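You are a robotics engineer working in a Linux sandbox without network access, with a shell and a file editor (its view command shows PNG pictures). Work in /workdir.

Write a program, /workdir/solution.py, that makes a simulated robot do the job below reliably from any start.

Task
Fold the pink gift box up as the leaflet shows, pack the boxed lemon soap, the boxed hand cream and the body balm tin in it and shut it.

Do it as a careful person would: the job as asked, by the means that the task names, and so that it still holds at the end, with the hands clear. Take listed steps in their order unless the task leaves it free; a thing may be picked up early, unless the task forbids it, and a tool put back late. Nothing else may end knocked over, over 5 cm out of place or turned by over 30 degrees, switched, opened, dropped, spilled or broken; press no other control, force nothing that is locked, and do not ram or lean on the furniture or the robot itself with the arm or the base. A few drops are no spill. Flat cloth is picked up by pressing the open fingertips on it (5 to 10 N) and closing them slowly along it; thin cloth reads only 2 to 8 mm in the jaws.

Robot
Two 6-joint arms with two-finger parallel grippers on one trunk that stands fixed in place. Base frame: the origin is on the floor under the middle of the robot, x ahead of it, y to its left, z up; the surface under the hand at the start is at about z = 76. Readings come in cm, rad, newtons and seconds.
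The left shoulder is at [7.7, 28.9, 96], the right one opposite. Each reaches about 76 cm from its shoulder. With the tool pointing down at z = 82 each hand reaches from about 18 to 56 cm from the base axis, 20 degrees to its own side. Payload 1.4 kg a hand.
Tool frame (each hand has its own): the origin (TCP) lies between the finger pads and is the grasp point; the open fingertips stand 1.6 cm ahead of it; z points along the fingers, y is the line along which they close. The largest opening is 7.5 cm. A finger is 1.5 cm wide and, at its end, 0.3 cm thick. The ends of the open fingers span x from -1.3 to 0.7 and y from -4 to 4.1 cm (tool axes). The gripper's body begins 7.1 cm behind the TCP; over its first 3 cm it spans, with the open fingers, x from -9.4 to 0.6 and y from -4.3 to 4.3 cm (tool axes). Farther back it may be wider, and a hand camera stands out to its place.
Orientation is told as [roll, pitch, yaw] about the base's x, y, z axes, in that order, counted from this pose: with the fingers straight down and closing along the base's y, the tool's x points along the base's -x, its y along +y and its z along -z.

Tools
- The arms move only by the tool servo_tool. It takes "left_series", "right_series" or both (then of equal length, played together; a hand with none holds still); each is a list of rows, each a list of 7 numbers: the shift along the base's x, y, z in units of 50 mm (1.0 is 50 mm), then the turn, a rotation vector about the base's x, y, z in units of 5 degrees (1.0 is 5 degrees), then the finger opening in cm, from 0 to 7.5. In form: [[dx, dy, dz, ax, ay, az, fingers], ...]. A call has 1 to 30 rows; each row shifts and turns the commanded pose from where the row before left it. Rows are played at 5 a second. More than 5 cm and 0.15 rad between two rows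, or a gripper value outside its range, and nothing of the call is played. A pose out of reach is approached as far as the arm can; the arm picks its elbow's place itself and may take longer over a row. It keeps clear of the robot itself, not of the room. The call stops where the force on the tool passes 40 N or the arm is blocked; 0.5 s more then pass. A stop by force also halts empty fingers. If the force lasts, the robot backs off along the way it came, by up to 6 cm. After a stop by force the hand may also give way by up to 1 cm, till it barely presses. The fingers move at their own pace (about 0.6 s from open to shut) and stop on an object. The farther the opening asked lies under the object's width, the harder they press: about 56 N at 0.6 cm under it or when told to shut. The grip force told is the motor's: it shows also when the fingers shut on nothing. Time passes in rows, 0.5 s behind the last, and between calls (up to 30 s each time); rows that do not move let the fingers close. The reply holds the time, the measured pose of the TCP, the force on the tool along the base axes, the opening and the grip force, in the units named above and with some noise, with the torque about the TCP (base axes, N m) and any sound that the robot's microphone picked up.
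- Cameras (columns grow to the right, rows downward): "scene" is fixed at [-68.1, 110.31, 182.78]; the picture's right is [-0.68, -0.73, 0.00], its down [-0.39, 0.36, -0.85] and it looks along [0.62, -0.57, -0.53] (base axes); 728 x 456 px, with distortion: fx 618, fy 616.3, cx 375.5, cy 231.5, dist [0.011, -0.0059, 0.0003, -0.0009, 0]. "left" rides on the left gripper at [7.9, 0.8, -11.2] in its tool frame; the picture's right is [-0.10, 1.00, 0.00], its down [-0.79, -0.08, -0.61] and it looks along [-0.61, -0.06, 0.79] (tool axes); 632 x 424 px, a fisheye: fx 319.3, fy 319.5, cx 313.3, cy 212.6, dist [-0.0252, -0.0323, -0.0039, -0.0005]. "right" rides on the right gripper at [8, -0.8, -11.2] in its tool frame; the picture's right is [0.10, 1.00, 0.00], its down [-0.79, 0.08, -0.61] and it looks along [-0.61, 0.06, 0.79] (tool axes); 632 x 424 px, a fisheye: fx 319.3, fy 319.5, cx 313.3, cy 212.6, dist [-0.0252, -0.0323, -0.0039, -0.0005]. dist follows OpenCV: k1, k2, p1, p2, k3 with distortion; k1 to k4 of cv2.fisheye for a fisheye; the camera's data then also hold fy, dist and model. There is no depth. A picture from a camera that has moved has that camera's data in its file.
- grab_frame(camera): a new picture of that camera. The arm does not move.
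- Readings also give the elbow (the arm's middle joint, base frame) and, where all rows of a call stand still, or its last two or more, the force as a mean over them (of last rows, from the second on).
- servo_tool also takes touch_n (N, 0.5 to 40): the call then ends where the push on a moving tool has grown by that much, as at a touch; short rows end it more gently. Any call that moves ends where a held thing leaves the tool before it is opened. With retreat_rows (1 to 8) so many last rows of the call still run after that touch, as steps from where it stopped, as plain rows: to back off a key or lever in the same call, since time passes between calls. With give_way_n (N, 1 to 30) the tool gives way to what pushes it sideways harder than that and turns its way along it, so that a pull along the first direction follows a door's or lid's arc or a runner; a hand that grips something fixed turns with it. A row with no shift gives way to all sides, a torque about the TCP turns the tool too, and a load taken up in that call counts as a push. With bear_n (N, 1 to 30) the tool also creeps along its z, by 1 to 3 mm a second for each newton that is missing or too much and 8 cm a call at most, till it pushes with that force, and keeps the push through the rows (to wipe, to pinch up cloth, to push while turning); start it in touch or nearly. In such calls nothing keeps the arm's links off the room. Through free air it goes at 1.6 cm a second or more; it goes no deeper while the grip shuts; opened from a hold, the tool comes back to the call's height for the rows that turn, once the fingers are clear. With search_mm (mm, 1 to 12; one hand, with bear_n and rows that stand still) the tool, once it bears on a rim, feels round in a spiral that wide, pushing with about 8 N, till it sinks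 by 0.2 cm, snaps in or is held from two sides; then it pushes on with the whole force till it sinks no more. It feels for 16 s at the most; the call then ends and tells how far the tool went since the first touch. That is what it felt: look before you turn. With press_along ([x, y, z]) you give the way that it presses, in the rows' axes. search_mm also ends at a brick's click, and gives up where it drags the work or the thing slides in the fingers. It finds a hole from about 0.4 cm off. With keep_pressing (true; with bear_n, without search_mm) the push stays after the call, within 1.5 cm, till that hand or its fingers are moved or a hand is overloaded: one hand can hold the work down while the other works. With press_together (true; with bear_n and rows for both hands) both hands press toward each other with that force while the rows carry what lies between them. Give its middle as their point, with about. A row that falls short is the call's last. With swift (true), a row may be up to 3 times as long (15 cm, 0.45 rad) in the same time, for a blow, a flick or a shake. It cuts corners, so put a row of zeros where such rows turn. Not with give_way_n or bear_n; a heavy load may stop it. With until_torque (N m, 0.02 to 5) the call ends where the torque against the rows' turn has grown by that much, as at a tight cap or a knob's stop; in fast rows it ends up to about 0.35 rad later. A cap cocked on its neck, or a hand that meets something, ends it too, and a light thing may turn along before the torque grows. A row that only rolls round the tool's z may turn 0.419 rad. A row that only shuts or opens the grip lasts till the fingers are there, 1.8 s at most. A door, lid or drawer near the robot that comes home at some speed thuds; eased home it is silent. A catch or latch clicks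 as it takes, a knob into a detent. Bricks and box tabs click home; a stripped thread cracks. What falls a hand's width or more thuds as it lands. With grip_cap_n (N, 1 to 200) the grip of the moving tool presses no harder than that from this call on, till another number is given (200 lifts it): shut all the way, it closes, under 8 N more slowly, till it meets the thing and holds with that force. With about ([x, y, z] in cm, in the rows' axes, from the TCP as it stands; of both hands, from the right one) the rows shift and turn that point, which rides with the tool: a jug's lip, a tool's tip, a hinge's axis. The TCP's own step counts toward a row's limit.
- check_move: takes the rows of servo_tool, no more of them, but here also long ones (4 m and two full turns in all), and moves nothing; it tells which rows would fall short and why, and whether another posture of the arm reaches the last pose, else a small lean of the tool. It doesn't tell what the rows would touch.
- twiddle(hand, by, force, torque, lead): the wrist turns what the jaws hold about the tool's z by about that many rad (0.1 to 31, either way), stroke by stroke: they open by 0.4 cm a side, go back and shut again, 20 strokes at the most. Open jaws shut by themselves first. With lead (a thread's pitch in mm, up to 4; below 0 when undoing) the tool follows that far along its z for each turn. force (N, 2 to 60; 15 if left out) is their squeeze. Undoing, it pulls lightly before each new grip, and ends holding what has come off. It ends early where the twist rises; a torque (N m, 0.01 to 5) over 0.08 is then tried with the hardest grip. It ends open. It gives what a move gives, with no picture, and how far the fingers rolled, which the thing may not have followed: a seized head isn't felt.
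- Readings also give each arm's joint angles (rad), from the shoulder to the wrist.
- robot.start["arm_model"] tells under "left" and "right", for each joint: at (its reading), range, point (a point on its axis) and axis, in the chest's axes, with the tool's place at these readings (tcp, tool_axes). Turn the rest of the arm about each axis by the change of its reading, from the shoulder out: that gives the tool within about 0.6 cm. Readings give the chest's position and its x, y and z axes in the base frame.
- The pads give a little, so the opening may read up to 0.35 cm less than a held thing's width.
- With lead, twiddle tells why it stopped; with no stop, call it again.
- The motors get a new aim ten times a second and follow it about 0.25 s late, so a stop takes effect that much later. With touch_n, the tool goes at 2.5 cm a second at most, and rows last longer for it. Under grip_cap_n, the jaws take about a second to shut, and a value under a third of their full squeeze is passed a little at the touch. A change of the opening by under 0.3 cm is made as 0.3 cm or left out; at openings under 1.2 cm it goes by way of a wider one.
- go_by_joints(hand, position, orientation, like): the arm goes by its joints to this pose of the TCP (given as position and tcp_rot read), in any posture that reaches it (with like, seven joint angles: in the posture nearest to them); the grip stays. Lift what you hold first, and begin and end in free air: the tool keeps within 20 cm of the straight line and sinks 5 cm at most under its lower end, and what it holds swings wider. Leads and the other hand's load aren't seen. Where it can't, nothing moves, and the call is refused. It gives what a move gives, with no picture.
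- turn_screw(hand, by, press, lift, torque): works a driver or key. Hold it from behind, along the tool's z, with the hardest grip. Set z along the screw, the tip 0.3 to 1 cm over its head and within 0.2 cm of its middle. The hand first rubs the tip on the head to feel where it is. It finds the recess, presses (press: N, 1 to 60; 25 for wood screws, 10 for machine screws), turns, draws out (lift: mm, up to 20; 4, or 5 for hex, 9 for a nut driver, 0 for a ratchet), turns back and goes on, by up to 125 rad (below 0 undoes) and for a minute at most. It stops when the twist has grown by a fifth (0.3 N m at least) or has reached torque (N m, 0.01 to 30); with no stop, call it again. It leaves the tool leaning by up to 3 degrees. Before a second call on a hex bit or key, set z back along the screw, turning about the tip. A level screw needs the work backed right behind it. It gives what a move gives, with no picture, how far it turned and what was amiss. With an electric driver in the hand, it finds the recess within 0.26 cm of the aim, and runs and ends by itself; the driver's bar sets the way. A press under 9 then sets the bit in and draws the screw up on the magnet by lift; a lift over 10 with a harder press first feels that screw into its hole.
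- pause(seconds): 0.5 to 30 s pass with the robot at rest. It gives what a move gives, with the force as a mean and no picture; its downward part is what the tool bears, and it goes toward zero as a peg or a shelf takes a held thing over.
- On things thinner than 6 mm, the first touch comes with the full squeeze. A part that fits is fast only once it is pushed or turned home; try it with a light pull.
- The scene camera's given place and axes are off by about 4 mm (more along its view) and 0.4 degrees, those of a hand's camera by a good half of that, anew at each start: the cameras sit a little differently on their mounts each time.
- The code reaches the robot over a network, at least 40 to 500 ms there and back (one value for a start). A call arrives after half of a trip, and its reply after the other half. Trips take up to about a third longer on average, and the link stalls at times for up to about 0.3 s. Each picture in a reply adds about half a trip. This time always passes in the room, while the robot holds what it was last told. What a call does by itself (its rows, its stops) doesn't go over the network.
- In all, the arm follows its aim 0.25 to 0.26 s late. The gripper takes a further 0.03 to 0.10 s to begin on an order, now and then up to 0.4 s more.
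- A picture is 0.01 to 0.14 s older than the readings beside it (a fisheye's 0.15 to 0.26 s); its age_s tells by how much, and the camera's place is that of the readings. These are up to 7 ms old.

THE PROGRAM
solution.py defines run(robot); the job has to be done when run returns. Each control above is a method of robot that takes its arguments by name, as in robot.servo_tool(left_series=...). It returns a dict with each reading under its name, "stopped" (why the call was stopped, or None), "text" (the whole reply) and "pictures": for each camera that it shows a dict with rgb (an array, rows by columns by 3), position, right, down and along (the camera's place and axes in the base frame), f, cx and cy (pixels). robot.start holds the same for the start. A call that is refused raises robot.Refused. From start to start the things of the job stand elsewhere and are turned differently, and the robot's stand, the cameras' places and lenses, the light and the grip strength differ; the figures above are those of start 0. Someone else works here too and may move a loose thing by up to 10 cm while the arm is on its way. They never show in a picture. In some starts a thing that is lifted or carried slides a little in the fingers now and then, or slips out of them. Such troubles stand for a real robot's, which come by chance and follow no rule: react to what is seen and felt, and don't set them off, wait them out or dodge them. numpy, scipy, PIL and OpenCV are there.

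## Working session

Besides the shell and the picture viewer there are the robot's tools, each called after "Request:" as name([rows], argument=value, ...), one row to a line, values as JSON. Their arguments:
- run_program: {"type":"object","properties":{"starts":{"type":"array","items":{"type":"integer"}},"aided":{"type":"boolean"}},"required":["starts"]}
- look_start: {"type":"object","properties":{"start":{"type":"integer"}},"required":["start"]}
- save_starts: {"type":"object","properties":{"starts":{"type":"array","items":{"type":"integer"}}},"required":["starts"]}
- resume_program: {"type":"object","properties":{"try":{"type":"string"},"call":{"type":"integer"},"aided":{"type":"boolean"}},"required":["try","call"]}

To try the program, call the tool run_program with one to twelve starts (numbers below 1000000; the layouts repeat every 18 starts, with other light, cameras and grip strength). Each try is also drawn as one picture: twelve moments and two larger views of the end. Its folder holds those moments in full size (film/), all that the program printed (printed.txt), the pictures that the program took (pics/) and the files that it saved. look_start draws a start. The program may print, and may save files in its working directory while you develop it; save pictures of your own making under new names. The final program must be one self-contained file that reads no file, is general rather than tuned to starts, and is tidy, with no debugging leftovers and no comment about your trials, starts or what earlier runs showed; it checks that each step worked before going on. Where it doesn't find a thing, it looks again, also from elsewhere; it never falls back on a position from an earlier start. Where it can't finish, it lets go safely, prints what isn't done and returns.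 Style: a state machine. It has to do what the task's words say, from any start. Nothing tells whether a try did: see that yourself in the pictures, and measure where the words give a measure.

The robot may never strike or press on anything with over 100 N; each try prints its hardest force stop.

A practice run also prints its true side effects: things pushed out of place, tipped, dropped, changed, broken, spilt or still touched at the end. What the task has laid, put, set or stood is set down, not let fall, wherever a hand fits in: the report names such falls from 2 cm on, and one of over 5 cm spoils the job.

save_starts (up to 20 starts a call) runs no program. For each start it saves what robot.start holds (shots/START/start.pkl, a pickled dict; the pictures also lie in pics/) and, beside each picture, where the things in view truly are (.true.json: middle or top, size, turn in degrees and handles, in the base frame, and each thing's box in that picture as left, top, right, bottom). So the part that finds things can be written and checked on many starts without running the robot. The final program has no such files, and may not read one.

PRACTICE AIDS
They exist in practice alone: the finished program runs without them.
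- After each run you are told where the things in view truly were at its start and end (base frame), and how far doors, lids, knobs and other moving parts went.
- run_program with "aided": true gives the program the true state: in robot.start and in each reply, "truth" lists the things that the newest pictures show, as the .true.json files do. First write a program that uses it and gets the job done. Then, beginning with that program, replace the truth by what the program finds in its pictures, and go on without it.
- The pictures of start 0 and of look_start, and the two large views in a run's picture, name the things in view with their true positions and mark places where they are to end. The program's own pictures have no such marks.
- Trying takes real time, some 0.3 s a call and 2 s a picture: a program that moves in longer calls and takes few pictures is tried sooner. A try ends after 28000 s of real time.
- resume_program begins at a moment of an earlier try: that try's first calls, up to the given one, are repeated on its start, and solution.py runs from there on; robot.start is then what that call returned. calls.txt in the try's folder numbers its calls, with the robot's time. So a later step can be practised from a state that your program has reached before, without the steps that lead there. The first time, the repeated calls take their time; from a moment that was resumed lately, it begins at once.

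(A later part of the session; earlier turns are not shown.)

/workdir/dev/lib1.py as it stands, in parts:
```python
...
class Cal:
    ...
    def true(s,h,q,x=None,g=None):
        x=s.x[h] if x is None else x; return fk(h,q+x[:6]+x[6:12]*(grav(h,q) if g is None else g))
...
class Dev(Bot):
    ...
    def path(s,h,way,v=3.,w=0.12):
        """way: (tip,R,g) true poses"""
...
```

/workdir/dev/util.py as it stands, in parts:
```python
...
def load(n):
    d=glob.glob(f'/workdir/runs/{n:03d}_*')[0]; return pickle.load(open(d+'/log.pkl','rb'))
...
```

```bash
cd /workdir/dev; cat lib0.py; cat lib1.py
```

```text
import numpy as np, cv2, pickle, time
from scipy.spatial.transform import Rotation as Rot
from scipy.optimize import least_squares
np.set_printoptions(precision=2,suppress=True,linewidth=200)
R_DOWN=np.diag([-1.,1,-1])
HANDS=('left','right')
SIDE={'left':1.,'right':-1.}
LIM=np.array([[-2.583,3.019],[-1.536,2.059],[0.035,3.054],[-1.536,1.536],[0.035,3.107],[-2.059,2.059]])
rad=np.radians; deg=np.degrees
def unit(v):
    v=np.asarray(v,float); return v/np.linalg.norm(v)
def rv(v):
    return cv2.Rodrigues(np.asarray(v,float))[0]
def logr(R): return Rot.from_matrix(R).as_rotvec()
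def rx(a): c,s=np.cos(a),np.sin(a); return np.array([[1,0,0],[0,c,-s],[0,s,c]])
def ry(a): c,s=np.cos(a),np.sin(a); return np.array([[c,0,s],[0,1,0],[-s,0,c]])
def rz(a): c,s=np.cos(a),np.sin(a); return np.array([[c,-s,0],[s,c,0],[0,0,1]])
def wrap(a): return (a+np.pi)%(2*np.pi)-np.pi
L1,L2,A2=26.4,np.hypot(24.5,6.),np.arctan2(6.,24.5)
def fk(h,q,full=False):
    s=SIDE[h]
    Ra=rz(-s*q[0]); b=np.array([6.,30*s,96.])
    p1=b+Ra@[2.,0,0]; Rb=Ra@ry(q[1]); p2=p1+Rb@[0,0,L1]
    Rc=Rb@ry(q[2]-np.pi/2); p3=p2+Rc@[24.5,0,6.]
    Rd=Rc@ry(q[3]-np.pi/2); p4=p3+Rd@[0,0,-7.4]
    Re=Rd@rx(s*(q[4]-np.pi/2)); Rf=Re@rz(s*q[5])
    p=p4+Rf@[-4.4,0,-16.63]
    if full: return p,Rf@R_DOWN,np.array([b,p1,p2,p3,p4,p4]),np.array([[0,0,-s],Ra[:,1],Ra[:,1],Ra[:,1],s*Rd[:,0],s*Re[:,2]])
    return p,Rf@R_DOWN
def ik(h,p,R):
    """joint angles and the margin (rad) to the nearest limit; negative when out of reach"""
    s=SIDE[h]; W=p-16.63*R[:,2]-4.4*R[:,0]
    az=np.arctan2(W[1]-30*s,W[0]-6.); Ra=rz(az); z=Ra.T@R[:,2]
    t5=np.arcsin(np.clip(z[1],-1,1)); phi=np.arctan2(-z[0],-z[2])
    r=np.hypot(W[0]-6.,W[1]-30*s)-2+7.4*np.sin(phi); hgt=W[2]-96+7.4*np.cos(phi)
    d=np.hypot(r,hgt); c=(d*d-L1*L1-L2*L2)/(2*L1*L2); bend=np.arccos(np.clip(c,-1,1))
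    q2=np.arctan2(r,hgt)-np.arctan2(L2*np.sin(bend),L1+L2*np.cos(bend)); q3=bend+A2
    q4=wrap(phi+np.pi-q2-q3)
    M=(Ra@ry(phi)@rx(t5)).T@R@R_DOWN
    q=np.array([-s*az,q2,q3,q4,np.pi/2+s*t5,s*np.arctan2(M[1,0],M[0,0])])
    m=min((q-LIM[:,0]).min(),(LIM[:,1]-q).min(),(L1+L2-d)*0.1)
    return q,m
def read_pose(r,h):
    return np.array(r[h+'_position'],float), Rot.from_euler('xyz',r[h+'_tcp_rot']).as_matrix()@R_DOWN
def read_q(r,h): return np.array(r[h+'_joint angles'])[[0,1,3,4,5,6]]
def project(cam,P,pos=None,Rc=None):
    if Rc is None: Rc=np.array([cam['right'],cam['down'],cam['along']]).T; pos=np.array(cam['position'])
    X=(np.asarray(P,float)-pos)@Rc; k=cam['dist']
    if cam['model']=='fisheye':
        r=np.maximum(np.hypot(X[...,0],X[...,1]),1e-9); t=np.arctan2(r,X[...,2]); t2=np.minimum(t,1.25)**2
        g=t*(1+t2*(k[0]+t2*(k[1]+t2*(k[2]+t2*k[3]))))/r; x,y=X[...,0]*g,X[...,1]*g
    else:
        a,b=X[...,0]/X[...,2],X[...,1]/X[...,2]; r2=np.minimum(a*a+b*b,2.); g=1+r2*(k[0]+r2*(k[1]+r2*k[4]))
        x=a*g+2*k[2]*a*b+k[3]*(r2+2*a*a); y=b*g+k[2]*(r2+2*b*b)+2*k[3]*a*b
    return np.stack([cam['cx']+cam['f']*x,cam['cy']+cam['fy']*y],-1)
class Bot:
    def __init__(s,robot):
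        s.robot=robot; s.r=robot.start; s.log=[]; s.n=0; s.trace=[]
        s.cmd={h:read_pose(s.r,h) for h in HANDS}; s.g={h:round(s.r[h+'_grip_width'],1) for h in HANDS}
    def play(s,paths,**kw):
        """paths: hand -> list of (p,R,g) poses, one a row"""
        n=max(len(v) for v in paths.values()); fine={h:[] for h in paths}; at={h:s.cmd[h] for h in paths}
        for k in range(n):
            to={h:v[min(k,len(v)-1)] for h,v in paths.items()}; m=max(len(s.line(h,*to[h],4.8,0.145,at[h])) for h in paths)
            for h in paths: fine[h]+=s.line(h,*to[h],4.8,0.145,at[h],m); at[h]=to[h][:2]
        paths=fine; n=max(len(v) for v in paths.values())
        for i in range(0,n,30):
            args={}
            for h,path in paths.items():
                rows=[]
                for k in range(i,min(n,i+30)):
                    p,R,g=path[min(k,len(path)-1)]; p0,R0=s.cmd[h]
                    rows.append([*map(float,(p-p0)/5),*map(float,deg(logr(R@R0.T))/5),float(g)]); s.cmd[h]=(p,R); s.g[h]=g
                args[h+'_series']=rows
            s.r=s.robot.servo_tool(**args,**kw)
            for l in s.r['text'].split('\n'):
                if not l.startswith(('left_','right_','time','chest','left joints','right joints','stops so far','stopped in')): print('TEXT',l)
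            for h in paths: s.trace.append((h,ik(h,*s.cmd[h])[0],read_q(s.r,h),ik(h,*read_pose(s.r,h))[0],s.r[h+'_contact_force'],s.r[h+'_moment']))
            if 'out of reach' in s.r['text'] or s.r['stopped']:
                print('STOP',s.r['stopped']); s.n+=1
                if s.n>0: s.save(); raise SystemExit
                for h in paths: s.cmd[h]=read_pose(s.r,h); getattr(s,'dq',{})[h]=np.zeros(6)
                break
        return s.r
    def line(s,h,p,R=None,g=None,v=3.,w=0.12,start=None,n=1):
        p0,R0=start or s.cmd[h]; p=np.asarray(p,float); R=R0 if R is None else R; g=s.g[h] if g is None else g
        a=logr(R@R0.T); n=max(n,int(np.ceil(max(np.linalg.norm(p-p0)/v,np.linalg.norm(a)/w))))
        return [(p0+(p-p0)*k/n,rv(a*k/n)@R0,g) for k in range(1,n+1)]
    def move(s,h,p,R=None,g=None,v=3.,w=0.12,**kw):
        return s.play({h:s.line(h,p,R,g,v,w)},**kw)
    def snap(s,c,tag=''):
        r=s.robot.grab_frame(camera=c); pic=r['pictures'][c]
        s.log.append(dict(tag=tag,name=c,pic=pic,r={k:v for k,v in s.r.items() if k not in('pictures','text','arm_model')},truth=r.get('truth'),cmd=dict(s.cmd))); return pic
    def save(s): pickle.dump(s.log,open('log.pkl','wb')); pickle.dump(s.trace,open('trace.pkl','wb'))
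from scipy.ndimage import map_coordinates
TABLE=76.0; TH=0.27
def mirror(half):
    half=np.array(half,float); return np.vstack([half,half[::-1]*[-1,1]])
HALF=[(3.2,-19.38),(3.3,-19.68),(6.6,-19.68),(6.7,-19.38),(8.63,-19.38),(8.9,-14.45),(9.5,-14.28),(13.1,-14.28),(14.12,-12.2),(14.12,-8.35),(14.29,-8.3),(14.29,8.3),(14.12,8.35),(14.09,12.2),(13.1,14.27),(9.5,14.27),(8.9,14.4),(10.33,15.15),(11.85,16.87),(13,19.2),(13,27.78),(8.7,29.43),(8.7,30.03),(8.24,30.03),(7.03,34.3)]
OUTLINE=mirror(HALF)
def samples(poly,step=0.5):
    P=[];N=[]
    for i in range(len(poly)):
        a,b=poly[i],poly[(i+1)%len(poly)]; L=np.linalg.norm(b-a)
        if L<1.2: continue
        n=max(1,int((L-0.6)/step)); t=(0.3+(L-0.6)*(np.arange(n)+0.5)/n)/L; d=(b-a)/L
        P+=list(a+t[:,None]*(b-a)); N+=[[d[1],-d[0]]]*n
    return np.c_[P,np.full(len(P),TH)],np.c_[N,np.zeros(len(P))]
OUT_P,OUT_N=samples(OUTLINE)
def chan(rgb):
    f=rgb.astype(np.float32); c=f[...,0]-f[...,1]; s=f.sum(2)+10
    return c,(c/s>0.055)&((f[...,2]-f[...,1])/s>-0.045)&(s>130),s/3
def cam_pose(pic): return np.array(pic['position']),np.array([pic['right'],pic['down'],pic['along']]).T
def fit_flat(pic,pos,Rc,rng=(30,20,12,8,5,3,3)):
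    """camera pose in the box frame"""
    c,pink,v=chan(pic['rgb']); H,W=c.shape; pk=pink.astype(np.float32); Pw,Nw=OUT_P,OUT_N
    for r in rng:
        uv=project(pic,Pw,pos,Rc); t=project(pic,Pw+0.05*np.cross([0,0,1],Nw),pos,Rc)-uv; n=np.c_[t[:,1],-t[:,0]]; n/=np.linalg.norm(n,axis=1)[:,None]
        n*=np.sign(((project(pic,Pw+0.05*Nw,pos,Rc)-uv)*n).sum(1))[:,None]
        k=np.arange(-r-4,r+4.01,0.5); S=uv[:,None]+k[None,:,None]*n[:,None]
        g=lambda m:map_coordinates(m,[S[...,1],S[...,0]],order=1,cval=0)
        C=g(c);K=g(pk);V=g(v); obs=[];idx=[]
        for i in range(len(Pw)):
            if not(4<uv[i,0]<W-4 and 4<uv[i,1]<H-4): continue
            j=np.nonzero((K[i,8:-9]>=0.5)&(K[i,9:-8]<0.5))[0]+8
            j=[a for a in j if K[i,a-8:a].mean()>0.7 and K[i,a+2:a+9].mean()<0.2 and V[i,a+8]>0.75*V[i,a-6]]
            if not j: continue
            a=min(j,key=lambda a:abs(k[a])); hi,lo=C[i,a-7:a-4].mean(),C[i,a+5:a+8].mean()
            if hi-lo<10: continue
            obs.append(uv[i]+(k[a-4]-0.25+0.5*np.clip((C[i,a-4:a+5]-lo)/(hi-lo),0,1).sum())*n[i]); idx.append(i)
        if len(idx)<30: return None
        obs=np.array(obs); nn=n[idx]; Pi=Pw[idx]
        f=lambda x:((project(pic,Pi,pos+x[:3],rv(x[3:])@Rc)-obs)*nn).sum(1)
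        s=least_squares(lambda x:np.r_[f(x),x[:3]*0.3,x[3:]*3],np.zeros(6),loss='cauchy',f_scale=max(0.7,r/4))
        pos=pos+s.x[:3]; Rc=rv(s.x[3:])@Rc
    res=f(s.x)
    return pos,Rc,np.median(np.abs(res)),len(res),np.linalg.inv(s.jac.T@s.jac)
def grav(h,q):
    p,R,P,Z=fk(h,q,True)
    com=np.array([(P[1]+P[2])/2,(P[2]+P[3])/2,(P[3]+P[4])/2,P[4]+3*R[:,2],P[4]+8*R[:,2]+R[:,0]]); m=np.array([1.4,1.0,0.45,0.4,0.65])*0.0981
    g=np.zeros(6)
    for i in range(1,6):
        d=m[i-1:]@(com[i-1:]-P[i]); g[i]=-d[1]*Z[i,0]+d[0]*Z[i,1]
    return g
CAL_MEAN=np.r_[np.zeros(6),rad([0,0.05,0.08,0.5,0.5,0.5]),np.zeros(6)]
CAL_SD=np.r_[rad([2,2,2,3,3,3]),rad([1e-3,0.05,0.1,0.4,0.4,0.3]),0.2,0.2,0.25,rad([.25,.25,.25])]
def finger_edges(w):
    P=[];T=[];N=[]
    for sg in (1,-1):
        for a,b,n,t in [((.667,.27,1.53),(.854,.66,-1.5),(0,1,0),np.linspace(.1,1,10)),((-.544,0,1.53),(-2.78,0,-1.5),(-1,0,0),np.linspace(.08,1,10)),((.667,0,1.53),(.667,.27,1.53),(0,0,1),np.array([.35,.5,.65])),((.667,0,1.53),(-.544,0,1.53),(0,0,1),np.array([.3,.5,.7]))]:
            a=np.array(a);b=np.array(b); m=np.array([1,sg,1]); P+=list((a+t[:,None]*(b-a)+[0,w/2,0])*m); T+=[unit(b-a)*m]*len(t); N+=[np.array(n)*m]*len(t)
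    return np.array(P),np.array(T),np.array(N)
MOUNT_SD=np.r_[.22,.2,.25,rad([.22,.22,.22])]
def fit_mount(pics,t0,R0,w=7.5):
    P,T,N=finger_edges(w); x=np.zeros(6); gray=[p['rgb'].astype(np.float32).mean(2) for p in pics]; pic=pics[0]
    for r in (20,14,9,6,4,4):
        t,R=t0+x[:3],rv(x[3:])@R0; uv=project(pic,P,t,R); d=project(pic,P+0.05*T,t,R)-uv; n=np.c_[d[:,1],-d[:,0]]; n/=np.linalg.norm(n,axis=1)[:,None]
        n*=np.sign(((project(pic,P+0.05*N,t,R)-uv)*n).sum(1))[:,None]
        k=np.arange(-r,r+.01,0.25); S=uv[:,None]+k[None,:,None]*n[:,None]; V=np.mean([map_coordinates(g,[S[...,1],S[...,0]],order=1) for g in gray],0)
        G=np.maximum(V[:,4:]-V[:,:-4],0); kk=k[2:-2]; j=G.argmax(1); wt=G**2*(np.abs(kk[None]-kk[j][:,None])<1.6); obs=uv+((wt*kk).sum(1)/(wt.sum(1)+1e-6))[:,None]*n
        s=least_squares(lambda x:np.r_[((project(pic,P,t0+x[:3],rv(x[3:])@R0)-obs)*n).sum(1)/0.3,x/MOUNT_SD],x,loss='soft_l1',x_scale=MOUNT_SD); x=s.x
    return x,np.linalg.inv(s.jac.T@s.jac),np.median(np.abs(s.fun))*0.3
class Cal:
    def __init__(s,st):
        s.x={h:CAL_MEAN.copy() for h in HANDS}; s.mount={}; s.seen={}
        for h in HANDS:
            p,R=read_pose(st,h); pos,Rc=cam_pose(st['pictures'][h]); U,_,V=np.linalg.svd(R.T@Rc); s.mount[h]=(R.T@(pos-p),U@V)
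    def q_of(s,h,pic):
        pos,Rc=cam_pose(pic); U,_,V=np.linalg.svd(Rc); R=U@V@s.mount[h][1].T; return ik(h,pos-R@s.mount[h][0],R)[0]
    def true(s,h,q,x=None,g=None):
        x=s.x[h] if x is None else x; return fk(h,q+x[:6]+x[6:12]*(grav(h,q) if g is None else g))
    def cam(s,h,q,x=None,g=None):
        x=s.x[h] if x is None else x; p,R=s.true(h,q,x,g); return p+R@(s.mount[h][0]+x[12:15]),R@rv(x[15:18])@s.mount[h][1]
    def to_read(s,h,p,R):
        q,m=ik(h,p,R); x=s.x[h]; q=q-x[:6]-x[6:12]*grav(h,q); return fk(h,q)
    def solve(s,obs,box):
        G=[grav(o[0],o[1]) for o in obs]; Wt=[np.linalg.inv(np.linalg.cholesky(o[4]*1.0+np.diag(np.r_[[0.1]*3,[rad(0.25)]*3]**2))) for o in obs]
        def f(z):
            X={'left':z[:18],'right':z[18:36]}; Rb=rz(z[38]); c=np.r_[z[36:38],TABLE]; r=[((X[h]-CAL_MEAN)/CAL_SD)[:12] for h in HANDS]+[s.seen[h][1]@(X[h][12:]-s.seen[h][0]) for h in HANDS]
            for (h,q,pos,Rc,_),g,w in zip(obs,G,Wt):
                p,R=s.cam(h,q,X[h],g); r.append(w@np.r_[Rb.T@(p-c)-pos,cv2.Rodrigues(Rb.T@R@Rc.T)[0].ravel()])
            return np.concatenate(r)
        z=least_squares(f,np.r_[s.x['left'],s.x['right'],box],x_scale=np.r_[CAL_SD,CAL_SD,1,1,.02],loss='soft_l1',f_scale=2.,max_nfev=15)
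        s.x={'left':z.x[:18],'right':z.x[18:36]}; print('cal rms',z.fun[36:].std(),z.x[36:38],deg(z.x[38]))
        for h in HANDS: print(h,deg(s.x[h][:12]),s.x[h][12:15],deg(s.x[h][15:]))
        return z.x[36:]
def tool(yaw,lean=(0,0)):
    """fingers down turned by yaw (deg), then tipped so that they point toward the base's x, y by lean (deg)"""
    return rv(rad([lean[1],-lean[0],0]))@rz(rad(yaw))@R_DOWN
TIP=np.array([0,0,1.66])
class Dev(Bot):
    def setup(s):
        s.cal=Cal(s.robot.start); b=[t for t in s.robot.start['truth'] if t['name']=='pink gift box'][0]; s.box=np.r_[b['centre'][:2],rad(b['yaw'])]
        obs=[]; c=s.box[:2]
        for h in HANDS:
            o='right' if h=='left' else 'left'; sd=SIDE[h]; pics=[]
            s.fly(o,[28,SIDE[o]*22,96],R_DOWN)
            for x,y,z,yaw,lean in [(33,6,92,0,(8,0)),(33,4,84,-70,(0,-10)),(40,6,86,-20,(30,0)),(31,6,82,30,(-5,-25)),(35,10,88,-100,(10,-35)),(32,8,81,-45,(-10,5)),(26,8,86,-100,(0,-5))]:
                s.fly(h,[x,c[1]-4+sd*(y+2),z],tool(sd*yaw,(lean[0],sd*lean[1]))); pic=s.snap(h,'cal'); pics.append(pic)
                if len(pics)==1:
                    p,R=read_pose(s.r,h); pos,Rc=cam_pose(pic); U,_,V=np.linalg.svd(R.T@Rc); s.cal.mount[h]=(R.T@(pos-p),U@V)
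                q=s.cal.q_of(h,pic); p,R=s.cal.cam(h,q); Rb=rz(s.box[2]); F=fit_flat(pic,Rb.T@(p-np.r_[c,TABLE]),Rb.T@R)
                if F and F[2]<0.6: obs.append((h,q,F[0],F[1],F[4]))
                else: print('bad fit',h,F and F[2:4])
            x,C,e=fit_mount(pics,*s.cal.mount[h]); s.cal.seen[h]=(x,np.linalg.inv(np.linalg.cholesky(C))); s.cal.x[h][12:]=x; print('mount',x[:3],deg(x[3:]),e)
        s.fly(h,[28,sd*22,96],R_DOWN)
        s.box=s.cal.solve(obs,s.box)
    def flight(s,h,p,R,g=None,v=4.,w=0.14):
        """free move: straight where that stays in reach, else by the joints"""
        p=np.asarray(p,float); g=s.g[h] if g is None else g
        end=s.cal.to_read(h,p-R@TIP,R); q1,m=ik(h,*end)
        if m<0.01: print('REACH',h,p,deg(q1),m); raise RuntimeError('reach')
        path=s.line(h,*end,g,v,w); q0,m0=ik(h,*s.cmd[h])
        Q=[ik(h,a,b) for a,b,_ in path]
        if min(m for _,m in Q)>min(0.02,m0-1e-3) and np.abs(np.diff([q0]+[q for q,_ in Q],axis=0)).max()<0.35: return path
        for n in range(len(path),200):
            path=[(*fk(h,q0+(q1-q0)*k/n),g) for k in range(n+1)]
            if all(np.linalg.norm(a[0]-b[0])<=v and np.linalg.norm(logr(a[1]@b[1].T))<=w for a,b in zip(path,path[1:])): return path[1:]
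    def fly(s,h,p,R,g=None,**kw): return s.play({h:s.flight(h,p,R,g)},**kw)
    def W(s,p): return np.r_[s.box[:2],TABLE]+rz(s.box[2])@np.asarray(p,float)
    def now(s,h):
        p,R=s.cal.true(h,ik(h,*read_pose(s.r,h))[0]); return p+R@TIP,R
    def nowb(s,h): return rz(s.box[2]).T@(s.now(h)[0]-np.r_[s.box[:2],TABLE])
    def aim(s,h):
        p,R=s.cal.true(h,ik(h,*s.cmd[h])[0]); return p+R@TIP,R
    def path(s,h,way,v=3.,w=0.12):
        """way: (tip,R,g) true poses"""
        out=[]; a=s.aim(h); g=s.g[h]
        for p,R,g2 in way:
            R=a[1] if R is None else R; g=g if g2 is None else g2
            for pp,RR,_ in s.line(h,p,R,g,v,w,start=a):
                if ik(h,pp-RR@TIP,RR)[1]<0.0: print('REACH',h,pp,ik(h,pp-RR@TIP,RR))
                out.append((*s.cal.to_read(h,pp-RR@TIP,RR),g))
            a=(np.asarray(p,float),R)
        return out
    def go(s,h,p,R=None,g=None,v=3.,w=0.12,**kw): return s.play({h:s.path(h,[(p,R,g)],v,w)},**kw)
    def ang(s,truth=None):
        T=truth or s.r['truth']; b=[t for t in T if t['name']=='pink gift box']
        return ' '.join(f"{''.join(w[0] for w in t['name'][14:].split())}={t['now']:.0f}" for t in T if 'now' in t and abs(t['now'])>=1)+(f" box{b[0]['centre']} {b[0]['yaw']} t{b[0]['tilt']}" if b else '')
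    def say(s,h,tag=''): print(tag,h[0],'tip',s.nowb(h),'F',rz(s.box[2]).T@s.r[h+'_contact_force'],'g',s.r[h+'_grip_width'],s.ang())
    def keep(s,name='state'): pickle.dump({k:v for k,v in s.__dict__.items() if k not in('robot','log','r','cal','trace')}|{'calx':s.cal.__dict__},open(name+'.pkl','wb'))
    def restore(s,blob):
        import base64
        d=pickle.loads(base64.b64decode(blob)); s.cal=Cal.__new__(Cal); s.cal.__dict__.update(d.pop('calx')); s.__dict__.update(d)
```

```bash
cd /workdir/dev; cat lib2.py; cat lib3.py; cat geo.py
```

```text
KQ=np.array([80,80,80,10,10,10.]); Z3=np.zeros(3)
def hand(yaw,lu=0,lv=0):
    """turned by yaw, tipped toward +v by lv, then toward +u by lu (deg)"""
    return ry(-rad(lu))@rx(rad(lv))@rz(rad(yaw))@R_DOWN
class D2(Dev):
    def __init__(s,robot): Dev.__init__(s,robot); s.dq={h:np.zeros(6) for h in HANDS}
    def Rw(s): return rz(s.box[2]-np.pi)
    def P(s,p): return np.r_[s.box[:2],TABLE]+s.Rw()@np.asarray(p,float)
    def now(s,h):
        q=ik(h,*read_pose(s.r,h))[0]; p,R=s.cal.true(h,q,g=grav(h,q)-KQ*(ik(h,*s.cmd[h])[0]-q)); return p+R@TIP,R
    def aim(s,h):
        q=ik(h,*s.cmd[h])[0]-s.dq[h]; p,R=s.cal.true(h,q,g=grav(h,q)-KQ*s.dq[h]); return p+R@TIP,R
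    def loc(s,h,off=Z3): p,R=s.now(h); return s.Rw().T@(p+R@off-np.r_[s.box[:2],TABLE])
    def tb(s):
        b=[t for t in s.r['truth'] if t['name']=='pink gift box']
        return np.r_[b[0]['centre'][:2],rad(b[0]['yaw'])] if b else None
    def sync(s):
        t=s.tb()
        if t is not None: s.box=t+[-0.4,0.5,rad(1.0)]
        else: print('no truth')
    def way(s,h,pts,R,off=Z3,g=None,v=1.5,w=0.1,dq=None,M=Z3):
        """pts: p or (p,F) or (p,F,R) in the work frame; F is what the finger exerts"""
        out=[]; p0,R0=s.aim(h); p0=p0+R0@off; d0=s.dq[h]; g=s.g[h] if g is None else g; x=s.cal.x[h]
        for e in pts:
            e=(e,) if np.ndim(e[0])==0 else e
            p1=s.P(e[0]); F=s.Rw()@(np.asarray(e[1],float) if len(e)>1 else Z3); R1=s.Rw()@(e[2] if len(e)>2 else R)
            _,_,P,Z=fk(h,ik(h,p1-R1@(off+TIP),R1)[0],True); d1=(np.cross(Z,(p1-P)/100)@F+Z@(s.Rw()@M))/KQ if dq is None else dq; a=logr(R1@R0.T)
            n=int(np.ceil(max(np.linalg.norm(p1-p0)/v,np.linalg.norm(a)/w+np.linalg.norm(d1-d0)/0.04,1e-6)))
            g0=g; g1=e[3] if len(e)>3 else g
            for k in range(1,n+1):
                t=k/n; g=g0+(g1-g0)*t; Rk=rv(a*t)@R0; d=d0+(d1-d0)*t; q,m=ik(h,p0+(p1-p0)*t-Rk@(off+TIP),Rk); q=q-x[:6]-x[6:12]*(grav(h,q)-KQ*d)+d
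                if m<0 or min((q-LIM[:,0]).min(),(LIM[:,1]-q).min())<0.01: print('REACH',h,e[0],deg(q),m)
                out.append((*fk(h,q),g))
            a,b=fk(h,q),fk(h,q-d); gp=np.linalg.norm(a[0]-b[0]),np.linalg.norm(logr(a[1]@b[1].T))
            if gp[0]>9 or gp[1]>.3: print('REACH gap',h,e[0],np.round(gp,2))
            p0,R0,d0=p1,R1,d1
        s.dq[h]=d0
        return out
    def tell(s,h,tag,off=Z3):
        d=s.Rw().T@s.now(h)[1][:,2]
        print(tag,h[0],np.round(s.loc(h,off),1),'ln %.0f %.0f'%(deg(np.arctan2(d[0],-d[2])),deg(np.arcsin(d[1]))),'F',np.round(s.Rw().T@s.r[h+'_contact_force']).astype(int),'g %.1f %.0f'%(s.r[h+'_grip_width'],s.r[h+'_gripper_force']),s.ang())
    def do(s,h,pts,R,off=Z3,g=None,v=1.5,tag=None,M=Z3,w=.1,**kw):
        s.play({h:s.way(h,pts,R,np.asarray(off,float),g,v,w,M=M)},**kw)
        if tag is not None: s.tell(h,tag,off)
    def follow(s,h,pts,R,off=Z3,tol=.2,n=3,v=.7,tag=None,g=None):
        off=np.asarray(off,float)
        for i,p in enumerate(list(pts)+[pts[-1]]*n):
            p,Ri=p if len(p)==2 else (p,R)
            if i>=len(pts) and np.linalg.norm(s.loc(h,off)-p)<tol: break
            d=ik(h,*s.cmd[h])[0]-ik(h,*read_pose(s.r,h))[0]; d*=min(1,1/(np.abs(d/rad([5,7,6,13,13,13])).max()+1e-9))
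            s.play({h:s.way(h,[p],Ri,off,g,v,dq=d)})
            if tag is not None and tag.endswith('+'): s.tell(h,tag,off)
        if tag is not None and not tag.endswith('+'): s.tell(h,tag+str(i),off)
    def fly(s,h,p,R,g=None,**kw): s.dq[h]=np.zeros(6); return Dev.fly(s,h,p,R,g,**kw)
    def over(s,h,p,R,off=Z3,g=None): R=s.Rw()@R; s.fly(h,s.P(p)-R@off,R,g)
    def up(s,h,z=12): p=s.loc(h); s.do(h,[[p[0],p[1],z]],s.Rw().T@s.aim(h)[1],v=3)
    def hold(s,h,u,v,R,P=22,z0=8,tag=None):
        if z0: s.over(h,[u,v,z0],R,g=0)
        s.do(h,[[u,v,1.2]]*(z0>0)+[([u,v,.3],[0,0,-P])],R,v=2.5,tag=tag)
    def drag(s,h,x,y,P=6,n=2):
        for i in range(n):
            R=s.Rw().T@s.aim(h)[1]; d=s.Rw().T@np.r_[np.array([x,y])-s.box[:2],0]; p=s.loc(h); f=unit(d)*P*.7-[0,0,P]; p[2]=.3
            if np.linalg.norm(d)<.5: break
            s.do(h,[(p,[0,0,-P]),(p,f),(p+d,f),(p+d,[0,0,-P])],R,v=1); s.sync(); s.tell(h,'drag')
    def ang(s):
        T=s.r['truth']; b=[t for t in T if t['name']=='pink gift box']
        nm=lambda n:''.join({'right':'N','left':'F'}.get(w,w[0]) for w in n[14:].split())
        return ' '.join(sorted(f"{nm(t['name'])}={t['now']:.0f}" for t in T if 'now' in t and abs(t['now'])>=1))+(f" |{b[0]['centre'][0]},{b[0]['centre'][1]},{b[0]['yaw']:.0f},t{b[0]['tilt']:.0f}" if b else '')
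UP=np.array([0,0,1.])
def arc(hinge,out,L,a,Fr,Ft,drop=0):
    a=rad(a); er=np.cos(a)*out+np.sin(a)*UP; et=-np.sin(a)*out+np.cos(a)*UP
    return hinge+L*er-drop*UP,Ft*et-Fr*er

def pinch(B,h,edge,out,yaw,cap=14,P=24,steps=(8,14,20),gap=.7):
    ax=np.cross(out,UP); Rt=lambda t:rv(rad(t)*ax)@hand(yaw); fy=np.sign(Rt(0)[:,1]@out); A=lambda w:np.array([0,-fy*(w/2+.27),0])
    pa=edge+out*(gap-7.77); R=Rt(-2)
    B.over(h,pa+6*UP,R,A(7.5),7.5); B.follow(h,[pa+1.2*UP],R,A(7.5),v=2); B.do(h,[(pa+.27*UP,-6*UP)],R,A(7.5),v=.4,M=-.15*ax)
    pa=B.loc(h,A(7.5)); B.do(h,[(pa,-P*UP)],R,A(7.5),M=-.35*ax)
    B.play({h:[(*B.cmd[h],0.)]*6},grip_cap_n=cap); w=B.r[h+'_grip_width']; B.tell(h,'shut',A(w))
    for t in steps:
        B.do(h,[(B.loc(h,A(w))*[1,1,0]+pa*UP,-P*UP)],Rt(t),A(w),M=.3*ax,w=.03); w=B.r[h+'_grip_width']; B.tell(h,t,A(w))
    B.do(h,[pa+.3*UP,pa+6*UP],Rt(t),A(7.5),g=7.5,v=2,tag='off',grip_cap_n=200); B.sync()
def side(B,h,sg,v,a0,th=10):
    R=hand(-90*SIDE[h],-th*sg,-30*SIDE[h]); fy=np.sign(R[0,1]*sg); off=np.array([0.3,3.75*fy,0]); out=np.array([sg,0,0.]); H=np.array([9.15*sg,v,0])
    at=lambda r,z:H+r*out+[0,0,z]
    B.over(h,at(6.,7),R,off,7.5); B.follow(h,[at(6.,.8)],R,off,v=2)
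    for a in (25,40,55): B.do(h,[arc(H,out,5.14,a,4,4,1.3)],R,off,v=.7,tag=a)
    B.follow(h,[at(r,3.5) for r in (1,0,-.8)],R,off,tag='f+')
    B.do(h,[at(2,3.5)],R,off,tag='free'); B.up(h)
def tipat(H,e0,n0,r,a,R):
    a=rad(a); er=np.cos(a)*e0+np.sin(a)*n0; et=-np.sin(a)*e0+np.cos(a)*n0; t=R.T@et
    return H+r*er-(.135+.6*abs(t[0])+.27*abs(t[1]))*et
X=np.array([1.,0,0]); Y=np.array([0,1.,0])
def ear(B,h,su,sv,sig=82,last=165,tag=''):
    c,s_=np.cos(rad(sig)),np.sin(rad(sig)); er=su*c*X+s_*UP; et=-su*s_*X+c*UP; H=np.array([9.15*su,8.35*sv,.13])+2.2*er
    Ra=lambda a:hand(50*sv,np.interp(a,[0,90,160],[25,5,-10] if su<0 else [-10,0,15]),-20*sv)
    if su<0 and sv<0: Ra=lambda a:hand(np.interp(a,[0,90],[-68,-50]),np.interp(a,[0,90,160],[13,3,-10]),np.interp(a,[0,90],[0,15]))
    T=lambda a,r=4.8:(tipat(H,sv*Y,et,r,a,Ra(a)),Ra(a))
    p,R=T(-15); B.over(h,p+6*UP,R,g=0); B.do(h,[p],R,v=2)
    B.follow(h,[T(k) for k in (0,20,45,70,95,120,140,155,last)],R,tag=tag,n=1,v=1)
    B.do(h,[(T(k)[0],Z3,T(k)[1]) for k in np.linspace(last,65,5)],R,tag='free')
    p,R=T(65); B.do(h,[p+7*UP],R,v=2.5)
def grip(B,h,g,n=4,**kw): B.play({h:[(*B.cmd[h],float(g))]*n},**kw)
def turn_ear(B,h,su,sv,last=152,r=4.3,z=3.2):
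    H=np.array([9.15*su,8.35*sv,z]); d=lambda e:np.cos(rad(e))*sv*Y-np.sin(rad(e))*su*X
    Ra=lambda e:hand(-90*su*sv+e*su*sv); T=lambda e:(H+r*d(e),Z3,Ra(e)); e0=0 if su>0 else 30
    p=H+4*d(0)+.8*su*X
    B.over(h,p+6*UP,Ra(e0),g=7.5); B.follow(h,[p],Ra(e0),v=2,tol=.4,n=2)
    B.do(h,[T(e0)],None,g=0,v=.8); grip(B,h,0,2); B.tell(h,'shut')
    B.do(h,[T(e) for e in np.linspace(e0,90,8)[1:]],None)
    B.do(h,[T(e) for e in np.linspace(90,last,7)[1:]],None,tag='end')
    B.do(h,[T(e) for e in np.linspace(last,80,7)[1:]],None)
    grip(B,h,3); B.do(h,[T(80)[0]+6*UP],Ra(80),v=2.5,tag='free')
def carry(B,h,su,v,goal):
    R=hand(-90*SIDE[h]); p=np.array([9.15*su,v,3.])
    B.over(h,p+[su,0,6],R,g=7.5); B.follow(h,[p],R,v=2,tol=.4,n=2); grip(B,h,0); B.tell(h,'pinched'); return R,p
def chain(f,b,r=3.6,k=.65):
    """outer face of the inner wall: (inward, up) from the front hinge on the table"""
    d=lambda a:np.array([-np.cos(rad(a)),np.sin(rad(a))])
    return np.array([0,.13])+5.1*d(f)+.7*d(f+min(k*b,45+b/4))+r*d(f+b)-.135*d(f+b+90)
def rollpose(f,b,u,F,w=None,t=50,r=2.8):
    Bp=chain(f,b,r); A=np.array([-.135-2.4*np.cos(rad(f)),2.4])
    if w is None: w=np.linalg.norm(Bp-A); t=deg(np.arctan2(*(Bp-A)[::-1]))
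    c=Bp-w/2*np.array([np.cos(rad(t)),np.sin(rad(t))])
    return (np.array([u,8.65-c[0],c[1]]),np.array([0,-F[0],F[1]]),hand(0,0,-max(t,0)),float(w))
class Count:
    def __init__(s,r,n): s._r=r; s.n=n; s.start=r.start
    def __getattr__(s,k): s.n+=1; return getattr(s._r,k)
def mark(B,name): B.keep(name); print('MARK',name,B.robot.n)
def overfold(B,h,su,a0,P=22):
    sd=SIDE[h]; R=hand(-90*sd,15,-20*sd) if su<0 else hand(-20*sd,0,-15*sd); H=np.array([9.15*su,4*sd,.13]); T=lambda a,r=4:tipat(H,su*X,UP,r,a,R)
    p=T(a0-8,4.2)*[1,1,0]+su*X; B.over(h,p+8*UP,R,g=0); B.do(h,[p+2.5*UP],R)
    B.follow(h,[T(k) for k in np.linspace(a0,135,4)],R,n=0); B.do(h,[(T(146),[-5*su,2*-sd,-P])],R,tag='press',v=.5)
    B.do(h,[T(k) for k in np.linspace(135,75,5)],R,tag='free'); B.up(h,12)
def move_box(B,h,su,v,goal):
    R,p=carry(B,h,su,v,None); B.box=np.array(goal,float); B.follow(h,[p],R,v=1.5,tag='moved'); grip(B,h,4); B.up(h,10); B.sync()
def park(B,h): B.up(h,12); B.fly(h,[28,14 if h=='left' else -28,92],hand(0))
def holdb(B,h,v,P=20,u=0): B.hold(h,u,v,hand(-90*SIDE[h],0,-35*SIDE[h]),P,z0=10); B.sync()
def both(half): return np.array(half+[(-u,v) for u,v in half[::-1]],float)
# name: (parent, a point of the crease, direction away from it, outline), all on the flat blank
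PANELS={'base':(None,(0,0),(0,0),both([(9.15,-8.65),(9.15,8.65)])),
 'fw':('base',(0,8.65),(0,1),both([(8.9,8.65),(8.9,13.75)])),
 'wt':('fw',(0,13.75),(0,1),both([(8.8,13.75),(8.8,14.45)])),
 'iw':('wt',(0,14.45),(0,1),both([(8.63,14.45),(8.63,19.38)])),
 'bw':('base',(0,-8.65),(0,-1),both([(8.9,-13.76),(8.9,-8.65)])),
 'l':('bw',(0,-13.76),(0,-1),both([(8.7,-30.03),(8.7,-13.76)])),
 'lf':('l',(0,-30.03),(0,-1),both([(7.03,-34.3),(8.24,-30.03)]))}
for n,su in (('F',1),('N',-1)):
    PANELS[n+'s']=('base',(9.15*su,0),(su,0),np.array([(9.15,-8.3),(14.29,-8.3),(14.29,8.3),(9.15,8.3)])*[su,1])
    for m,sv in (('f',1),('b',-1)):
        PANELS[n+m+'e']=(n+'s',(0,8.35*sv),(0,sv),np.array([(9.5,8.35),(14.12,8.35),(14.12,12.2),(13.1,14.28),(9.5,14.28)])*[su,sv])
    PANELS[n+'lw']=('l',(8.7*su,0),(su,0),np.array([(8.7,-14.3),(10.33,-15.15),(11.85,-16.87),(13,-19.2),(13,-27.78),(8.7,-29.43)])*[su,1])
def frames(ang):
    out={'base':(np.eye(3),np.array([0,0,.135]))}
    for n,(par,p,d,_) in PANELS.items():
        if par:
            R=rv(rad(ang.get(n,0))*np.array([d[1],-d[0],0])); p=np.array([*p,0.]); R0,t0=out[par]; out[n]=(R0@R,t0+R0@(p-R@p))
    return out
def grid(poly,step=.4):
    lo,hi=poly.min(0),poly.max(0); G=np.stack(np.meshgrid(np.arange(lo[0],hi[0],step),np.arange(lo[1],hi[1],step)),-1).reshape(-1,2)
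    G=[g for g in G if cv2.pointPolygonTest(poly.astype(np.float32),(float(g[0]),float(g[1])),False)>0]
    for a,b in zip(poly,np.roll(poly,-1,0)): G+=list(np.linspace(a,b,int(np.linalg.norm(b-a)/step)+2))
    return np.c_[G,np.zeros(len(G))]
GRID={n:grid(v[3]) for n,v in PANELS.items()}
def hand_dist(P,w):
    """signed distances of points (tool axes, from the fingertips) to fingers, body and camera"""
    x,y,b=P[...,0],np.abs(P[...,1])-w/2,-P[...,2]
    def d(*t): t=np.array(t); return np.linalg.norm(np.maximum(t,0),axis=0)+np.minimum(t.max(0),0)
    fin=np.minimum(d(np.maximum(-b,b-3),np.maximum(x-.67-.06*b,(-.54-.73*b-x)/1.24),np.maximum(-y,y-.27-.13*b)),
                   d(np.maximum(3-b,b-8),np.maximum(x-1,np.maximum((-2.73-1.7*(b-3)-x)/1.97,-9.2-x)),np.maximum(-y,np.maximum((y-.66-.42*(b-3))/1.08,y-2.3))))
    body=np.minimum(d(np.maximum(7.6-b,b-10.8),np.maximum(x-.7,-9.4-x),np.abs(P[...,1])-4.4),d(np.maximum(10-b,b-22),np.hypot(x+4.4,P[...,1])-3.3))
    cam=d(np.maximum(11.3-b,b-17),np.maximum(x-10.8,-x),np.abs(P[...,1])-2.6)
    return fin,body,cam
def clear(ang,p,R,w,skip=('base',)):
    F=frames(ang); o=[]
    for n in PANELS:
        if n in skip: continue
        D=hand_dist((GRID[n]@F[n][0].T+F[n][1]-p)@R,w); k=int(np.argmin([d.min() for d in D])); o.append((round(float(D[k].min())-.135,1),n,'fbc'[k]))
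    return sorted(o)[:3]
def _skin(w):
    G=np.mgrid[-10:11.5:.7,-6.3:6.4:.7,-22:.5:.7].reshape(3,-1).T; D=np.array(hand_dist(G,w)); k=np.abs(D.min(0))<.3; return G[k],D.argmin(0)[k]
SKIN={}
def hands_gap(a,b):
    """a, b: (tip, R, opening)"""
    w=round(a[2]); P,part=SKIN.get(w) or SKIN.setdefault(w,_skin(w)); D=np.array(hand_dist((P@a[1].T+a[0]-b[0])@b[1],b[2])); j,i=np.unravel_index(D.argmin(),D.shape)
    return round(float(D.min()),1),'fbc'[part[i]]+'fbc'[j]
```

```bash
cd /workdir; python3 -c "
import json
T=json.load(open('shots/5/pics/000_scene.true.json')) if __import__('os').path.exists('shots/5/pics/000_scene.true.json') else None
print(str(T)[:2500])
"; ls shots/5 shots/5/pics; cat dev/e17.py dev/e18.py dev/util.py dev/mock.py dev/blob.py dev/mk.sh; tail -30 runs/034_start5/printed.txt
```

```text
{'time_s': 0.0, 'things': [{'name': 'pink gift box', 'centre': [35.7, -5.3, 76.1], 'size': [18.3, 17.3, 0.3], 'yaw': -178.0, 'tilt': 0, 'foot_top_z': [76.0, 76.3], 'box': [343, 153, 444, 221]}, {'name': 'boxed lemon soap', 'centre': [58.9, 0.0, 78.3], 'size': [7.5, 4.8, 2.6], 'yaw': -98.0, 'tilt': 0, 'foot_top_z': [77.0, 79.6], 'box': [315, 217, 351, 254]}, {'name': 'pink gift box inside', 'top': [35.7, -5.4, 76.3], 'size': [15.6, 13.6], 'yaw': -178.0}, {'name': 'boxed hand cream', 'centre': [56.5, -13.8, 78.3], 'size': [11.5, 3.0, 2.6], 'yaw': -98.0, 'tilt': 0, 'foot_top_z': [77.0, 79.6], 'box': [286, 178, 322, 218]}, {'name': 'body balm tin', 'centre': [54.4, -26.2, 78.2], 'size': [5.2, 5.2, 2.4], 'yaw': -100.0, 'tilt': 0, 'foot_top_z': [77.0, 79.4], 'box': [271, 159, 293, 179]}, {'name': 'pink gift box right front ear', 'centre': [23.5, 5.5, 76.1], 'handles': [[23.9, 7.8, 76.1]], 'moves': 'turns', 'axis': [1.0, 0.04, 0.0], 'pivot': [23.6, 2.5, 76.1], 'now':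 -0.0, 'shut_open': [90.0, 0.0], 'box': [445, 175, 472, 194]}, {'name': 'pink gift box back wall', 'centre': [36.2, -16.5, 76.1], 'moves': 'turns', 'axis': [-1.0, -0.04, 0.0], 'pivot': [36.1, -13.9, 76.1], 'now': -0.0, 'shut_open': [90.0, 0.0], 'box': [329, 144, 394, 185]}, {'name': 'pink gift box lid', 'centre': [36.6, -27.2, 76.1], 'moves': 'turns', 'axis': [-1.0, -0.04, 0.0], 'pivot': [36.3, -19.0, 76.1], 'now': 0.0, 'shut_open': [90.0, 0.0], 'box': [291, 121, 380, 174]}, {'name': 'pink gift box front wall', 'centre': [35.2, 6.0, 76.1], 'moves': 'turns', 'axis': [1.0, 0.04, 0.0], 'pivot': [35.3, 3.4, 76.1], 'now': -0.0, 'shut_open': [90.0, 0.0], 'box': [392, 185, 455, 232]}, {'name': 'pink gift box wall top', 'centre': [35.1, 8.8, 76.1], 'moves': 'turns', 'axis': [1.0, 0.04, 0.0], 'pivot': [35.1, 8.5, 76.1], 'now': -0.0, 'shut_open': [90.0, 0.0], 'box': [409, 198, 456, 233]}, {'name': 'pink gift box right side', 'centre': [24.0, -5.8, 76.1], 'moves': 'turns', 'axis': [-0.04, 1.0, 0.0], 'pivot': [26.6, -5.7, 76.1], 'now': 0.0, 'shut_open': [90.0, 0.0], 'box': [395, 146, 455, 184]}, {'name': 'pink gift box right lid wing', 'centre': [26.0, -28.0, 76.1], 'handles': [[24.5, -29.2, 76.1]], 'moves': 'turns', 'axis': [-0.04, 1.0, 0.0], 'pivot': [27.9, -27.6, 76.1], 'now': 0.0, 'shut_open': [90.0, 0.0], 'box': [343, 118, 380, 144]}, {'name': 'pink gift box right back ear', 'centre': [24.5, -16.9, 76.1], 'handles': [[25.0, -19.1, 76.1]], 'moves': 'turns', 'axis': [-1.0, -0.04, 0.0], 'pivot': [24.3, -14.1, 7
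shots/5:
pics
start.pkl

shots/5/pics:
000_left.json
000_left.png
000_left.true.json
000_right.json
000_right.png
000_right.true.json
000_scene.json
000_scene.png
000_scene.true.json
def run(robot):
    B=D2(Count(robot,180)); B.restore(BLOB)
    B.up('left'); holdb(B,'left',4,16,u=-2); overfold(B,'right',1,84); park(B,'right'); park(B,'left'); holdb(B,'right',-4,u=2)
    overfold(B,'left',-1,60); park(B,'right'); B.sync(); move_box(B,'left',-1,2,[33,-9,np.pi]); park(B,'left'); holdb(B,'right',-3); mark(B,'s1')
    for su in (-1,1): turn_ear(B,'left',su,1,164,4.6,3.6); B.sync()
    park(B,'left'); park(B,'right'); holdb(B,'left',3,15)
    for su in (-1,1): turn_ear(B,'right',su,-1,164,4.6,3.6); B.sync()
    park(B,'right'); park(B,'left'); B.sync(); mark(B,'s2'); B.save()
def run(robot):
    B=D2(Count(robot,222)); B.restore(BLOB); h='left'; su=-1; sd=1
    holdb(B,'right',-5,u=2)
    R=hand(-90,15,-20); H=np.array([-9.15,4,.13]); T=lambda a,r=4:tipat(H,su*X,UP,r,a,R)
    p=T(62,4.2)*[1,1,0]+su*X; B.over(h,p+8*UP,R,g=0); B.do(h,[p+3.5*UP],R,tag='start')
    def rel(a0): B.do(h,[T(k) for k in np.linspace(a0,70,6)],R,v=.15,tag='slow')
    B.follow(h,[T(80),T(100)],R,n=1,tag='to100'); rel(95)
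    for dw in (0,15,0):
        B.follow(h,[T(k) for k in (100,120,135)],R,n=0); B.do(h,[(T(143),[6,-2,-20])],R,tag='press',v=.5)
        if dw: B.r=B.robot.pause(seconds=dw); B.tell(h,'dwell')
        B.do(h,[(T(138),[4,-1,-5])],R); rel(130)
    B.follow(h,[T(80),T(100)],R,n=1); B.do(h,[T(65)],R,v=3,tag='fast')
    B.follow(h,[T(80),T(100)],R,n=1); rel(95)
    B.up(h); R,p=carry(B,h,-1,2,None); B.play({h:[(*B.cmd[h],g) for g in (.6,.6,1.,1.,1.4,1.4,1.8,1.8,2.2,2.2,2.6,3)]}); B.tell(h,'slow open')
from lib0 import *
import json,glob,os
def box_pose(truth):
    T={t['name']:t for t in truth}; b=T['pink gift box']; return np.array(b['centre']),rad(b['yaw'])
def lastrun(): return sorted(glob.glob('/workdir/runs/*'))[-1]
def load(n):
    d=glob.glob(f'/workdir/runs/{n:03d}_*')[0]; return pickle.load(open(d+'/log.pkl','rb'))
def tile(ims,cols,path='/tmp/a.png',scale=1):
    ims=[cv2.resize(i,None,fx=scale,fy=scale,interpolation=cv2.INTER_AREA if scale<1 else cv2.INTER_CUBIC) for i in ims]
    h=max(i.shape[0] for i in ims); w=max(i.shape[1] for i in ims); rows=-(-len(ims)//cols)
    o=np.zeros((rows*h,cols*w,3),np.uint8)
    for k,i in enumerate(ims): o[k//cols*h:k//cols*h+i.shape[0],k%cols*w:k%cols*w+i.shape[1]]=i
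    cv2.imwrite(path,o[...,::-1])
exec(open('/workdir/dev/lib1.py').read())
def dev_state(n,name='state'):
    import base64
    d=glob.glob(f'/workdir/runs/{n:03d}_*')[0]; B=Dev.__new__(Dev); B.restore(base64.b64encode(open(f'{d}/{name}.pkl','rb').read())); return B
def tip_from_pic(B,e,box=None):
    h=e['name']; box=B.box if box is None else box; q=B.cal.q_of(h,e['pic']); p,R=B.cal.cam(h,q); Rb=rz(box[2]); c=np.r_[box[:2],TABLE]
    F=fit_flat(e['pic'],Rb.T@(p-c),Rb.T@R,(12,8,5,3,3)); x=B.cal.x[h]
    Rt=F[1]@(rv(x[15:18])@B.cal.mount[h][1]).T; pt=F[0]-Rt@(B.cal.mount[h][0]+x[12:15])
    p2,R2=B.cal.true(h,q)
    return pt+Rt@TIP,Rt,Rb.T@(p2+R2@TIP-c),Rb.T@R2,F[2:4]
"""dry run of a resumed experiment: perfect arm, checks row limits and reach"""
import sys,runpy,pickle,base64,os,numpy as np
from scipy.spatial.transform import Rotation as Rot
os.chdir('/tmp'); G=runpy.run_path('/workdir/solution.py'); G=G['run'].__globals__
class M:
    class Refused(Exception): pass
    def __init__(s):
        d=pickle.loads(base64.b64decode(G['BLOB'])); s.c=dict(d['cmd']); s.g=dict(d['g']); s.n=0; s.start=s.rep()
    def rep(s):
        r={'stopped':None,'text':'time','time':0,'truth':[],'pictures':{}}
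        for h,(p,R) in s.c.items():
            r[h+'_position']=list(p); r[h+'_tcp_rot']=list(Rot.from_matrix(R@G['R_DOWN']).as_euler('xyz')); r[h+'_contact_force']=np.zeros(3); r[h+'_grip_width']=s.g[h]; r[h+'_gripper_force']=0; r[h+'_moment']=np.zeros(3)
            r[h+'_joint angles']=list(np.insert(G['ik'](h,p,R)[0],2,0))
        return r
    def servo_tool(s,**k):
        s.n+=1
        for h in ('left','right'):
            for row in k.get(h+'_series',[]):
                row=np.array(row); assert np.linalg.norm(row[:3])<=1.0001 and np.linalg.norm(row[3:6])*5<=8.6,row
                p,R=s.c[h]; s.c[h]=(p+5*row[:3],Rot.from_rotvec(np.radians(5*row[3:6])).as_matrix()@R); s.g[h]=row[6]
                q,m=G['ik'](h,*s.c[h])
                if m<0.005: print('!!MOCK reach',s.n,h,s.c[h][0],np.degrees(q),m,file=sys.stderr)
        return s.rep()
    def check_move(s,**k): return {'text':'ok'}
    def pause(s,seconds): return s.rep()
    def grab_frame(s,camera): return {'pictures':{camera:None},'truth':[]}
m=M(); so=sys.stdout; sys.stdout=open('/tmp/mock.out','w')
try: G['run'](m)
finally: sys.stdout.flush(); sys.stdout=so; os.system('grep REACH /tmp/mock.out | head -5')
print('mock ok',m.n,'calls')
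import sys,glob,base64
d=glob.glob(f'/workdir/runs/{int(sys.argv[1]):03d}_*')[0]; n=sys.argv[2] if len(sys.argv)>2 else 'state'
open('/workdir/dev/blob_.py','w').write(f"BLOB={base64.b64encode(open(f'{d}/{n}.pkl','rb').read())!r}\n")
#!/bin/bash
cd /workdir/dev; cat "$@" > ../solution.py; python3 -m py_compile ../solution.py && echo built
press r [ 9.5 -3.7  0.9] ln 8 15 F [10 -1  9] g 0.0 43 Fbe=-3 Ffe=-3 Fs=135 Ns=60 |38.1,-5.8,174,t0
free r [10.9 -4.   4.1] ln 0 15 F [-3 -1  0] g 0.0 43 Fbe=-2 Ffe=-3 Fs=85 Ns=60 |37.8,-6.0,173,t0
press l [-6.8  3.9  2.6] ln 13 -20 F [-6  2 21] g 0.0 44 Fbe=-2 Fs=84 Nbe=-13 Nfe=-13 Ns=142 |37.5,-5.7,173,t0
free l [-10.4   4.2   3.5] ln 14 -19 F [ 1 -2 -1] g 0.0 44 Fbe=-2 Fs=84 Nbe=-6 Nfe=-6 Ns=77 |37.5,-5.7,173,t0
pinched l [-9.   2.1  2.9] ln 0 0 F [-1  0  2] g 0.2 57 Fs=84 Nbe=-6 Nfe=-6 Ns=90 |37.2,-5.8,173,t0
moved3 l [-9.1  2.1  3.1] ln -0 0 F [0 1 0] g 0.2 57 Ffe=-2 Fs=84 Nbe=-6 Nfe=-6 Ns=90 |33.6,-9.0,180,t0
MARK s1 222
shut l [-6.7 12.6  3.5] ln 1 -0 F [-1  2 -2] g 0.2 57 Fbe=-2 Ffe=-2 Fs=84 Nbe=-6 Nfe=29 Ns=88 |33.6,-9.0,180,t0
TEXT left hand out of reach, approached as far as the arm can: row 11 (row 11: the arm would meet the other arm; short by 0.4 cm and 0.07 rad)
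STOP None
```

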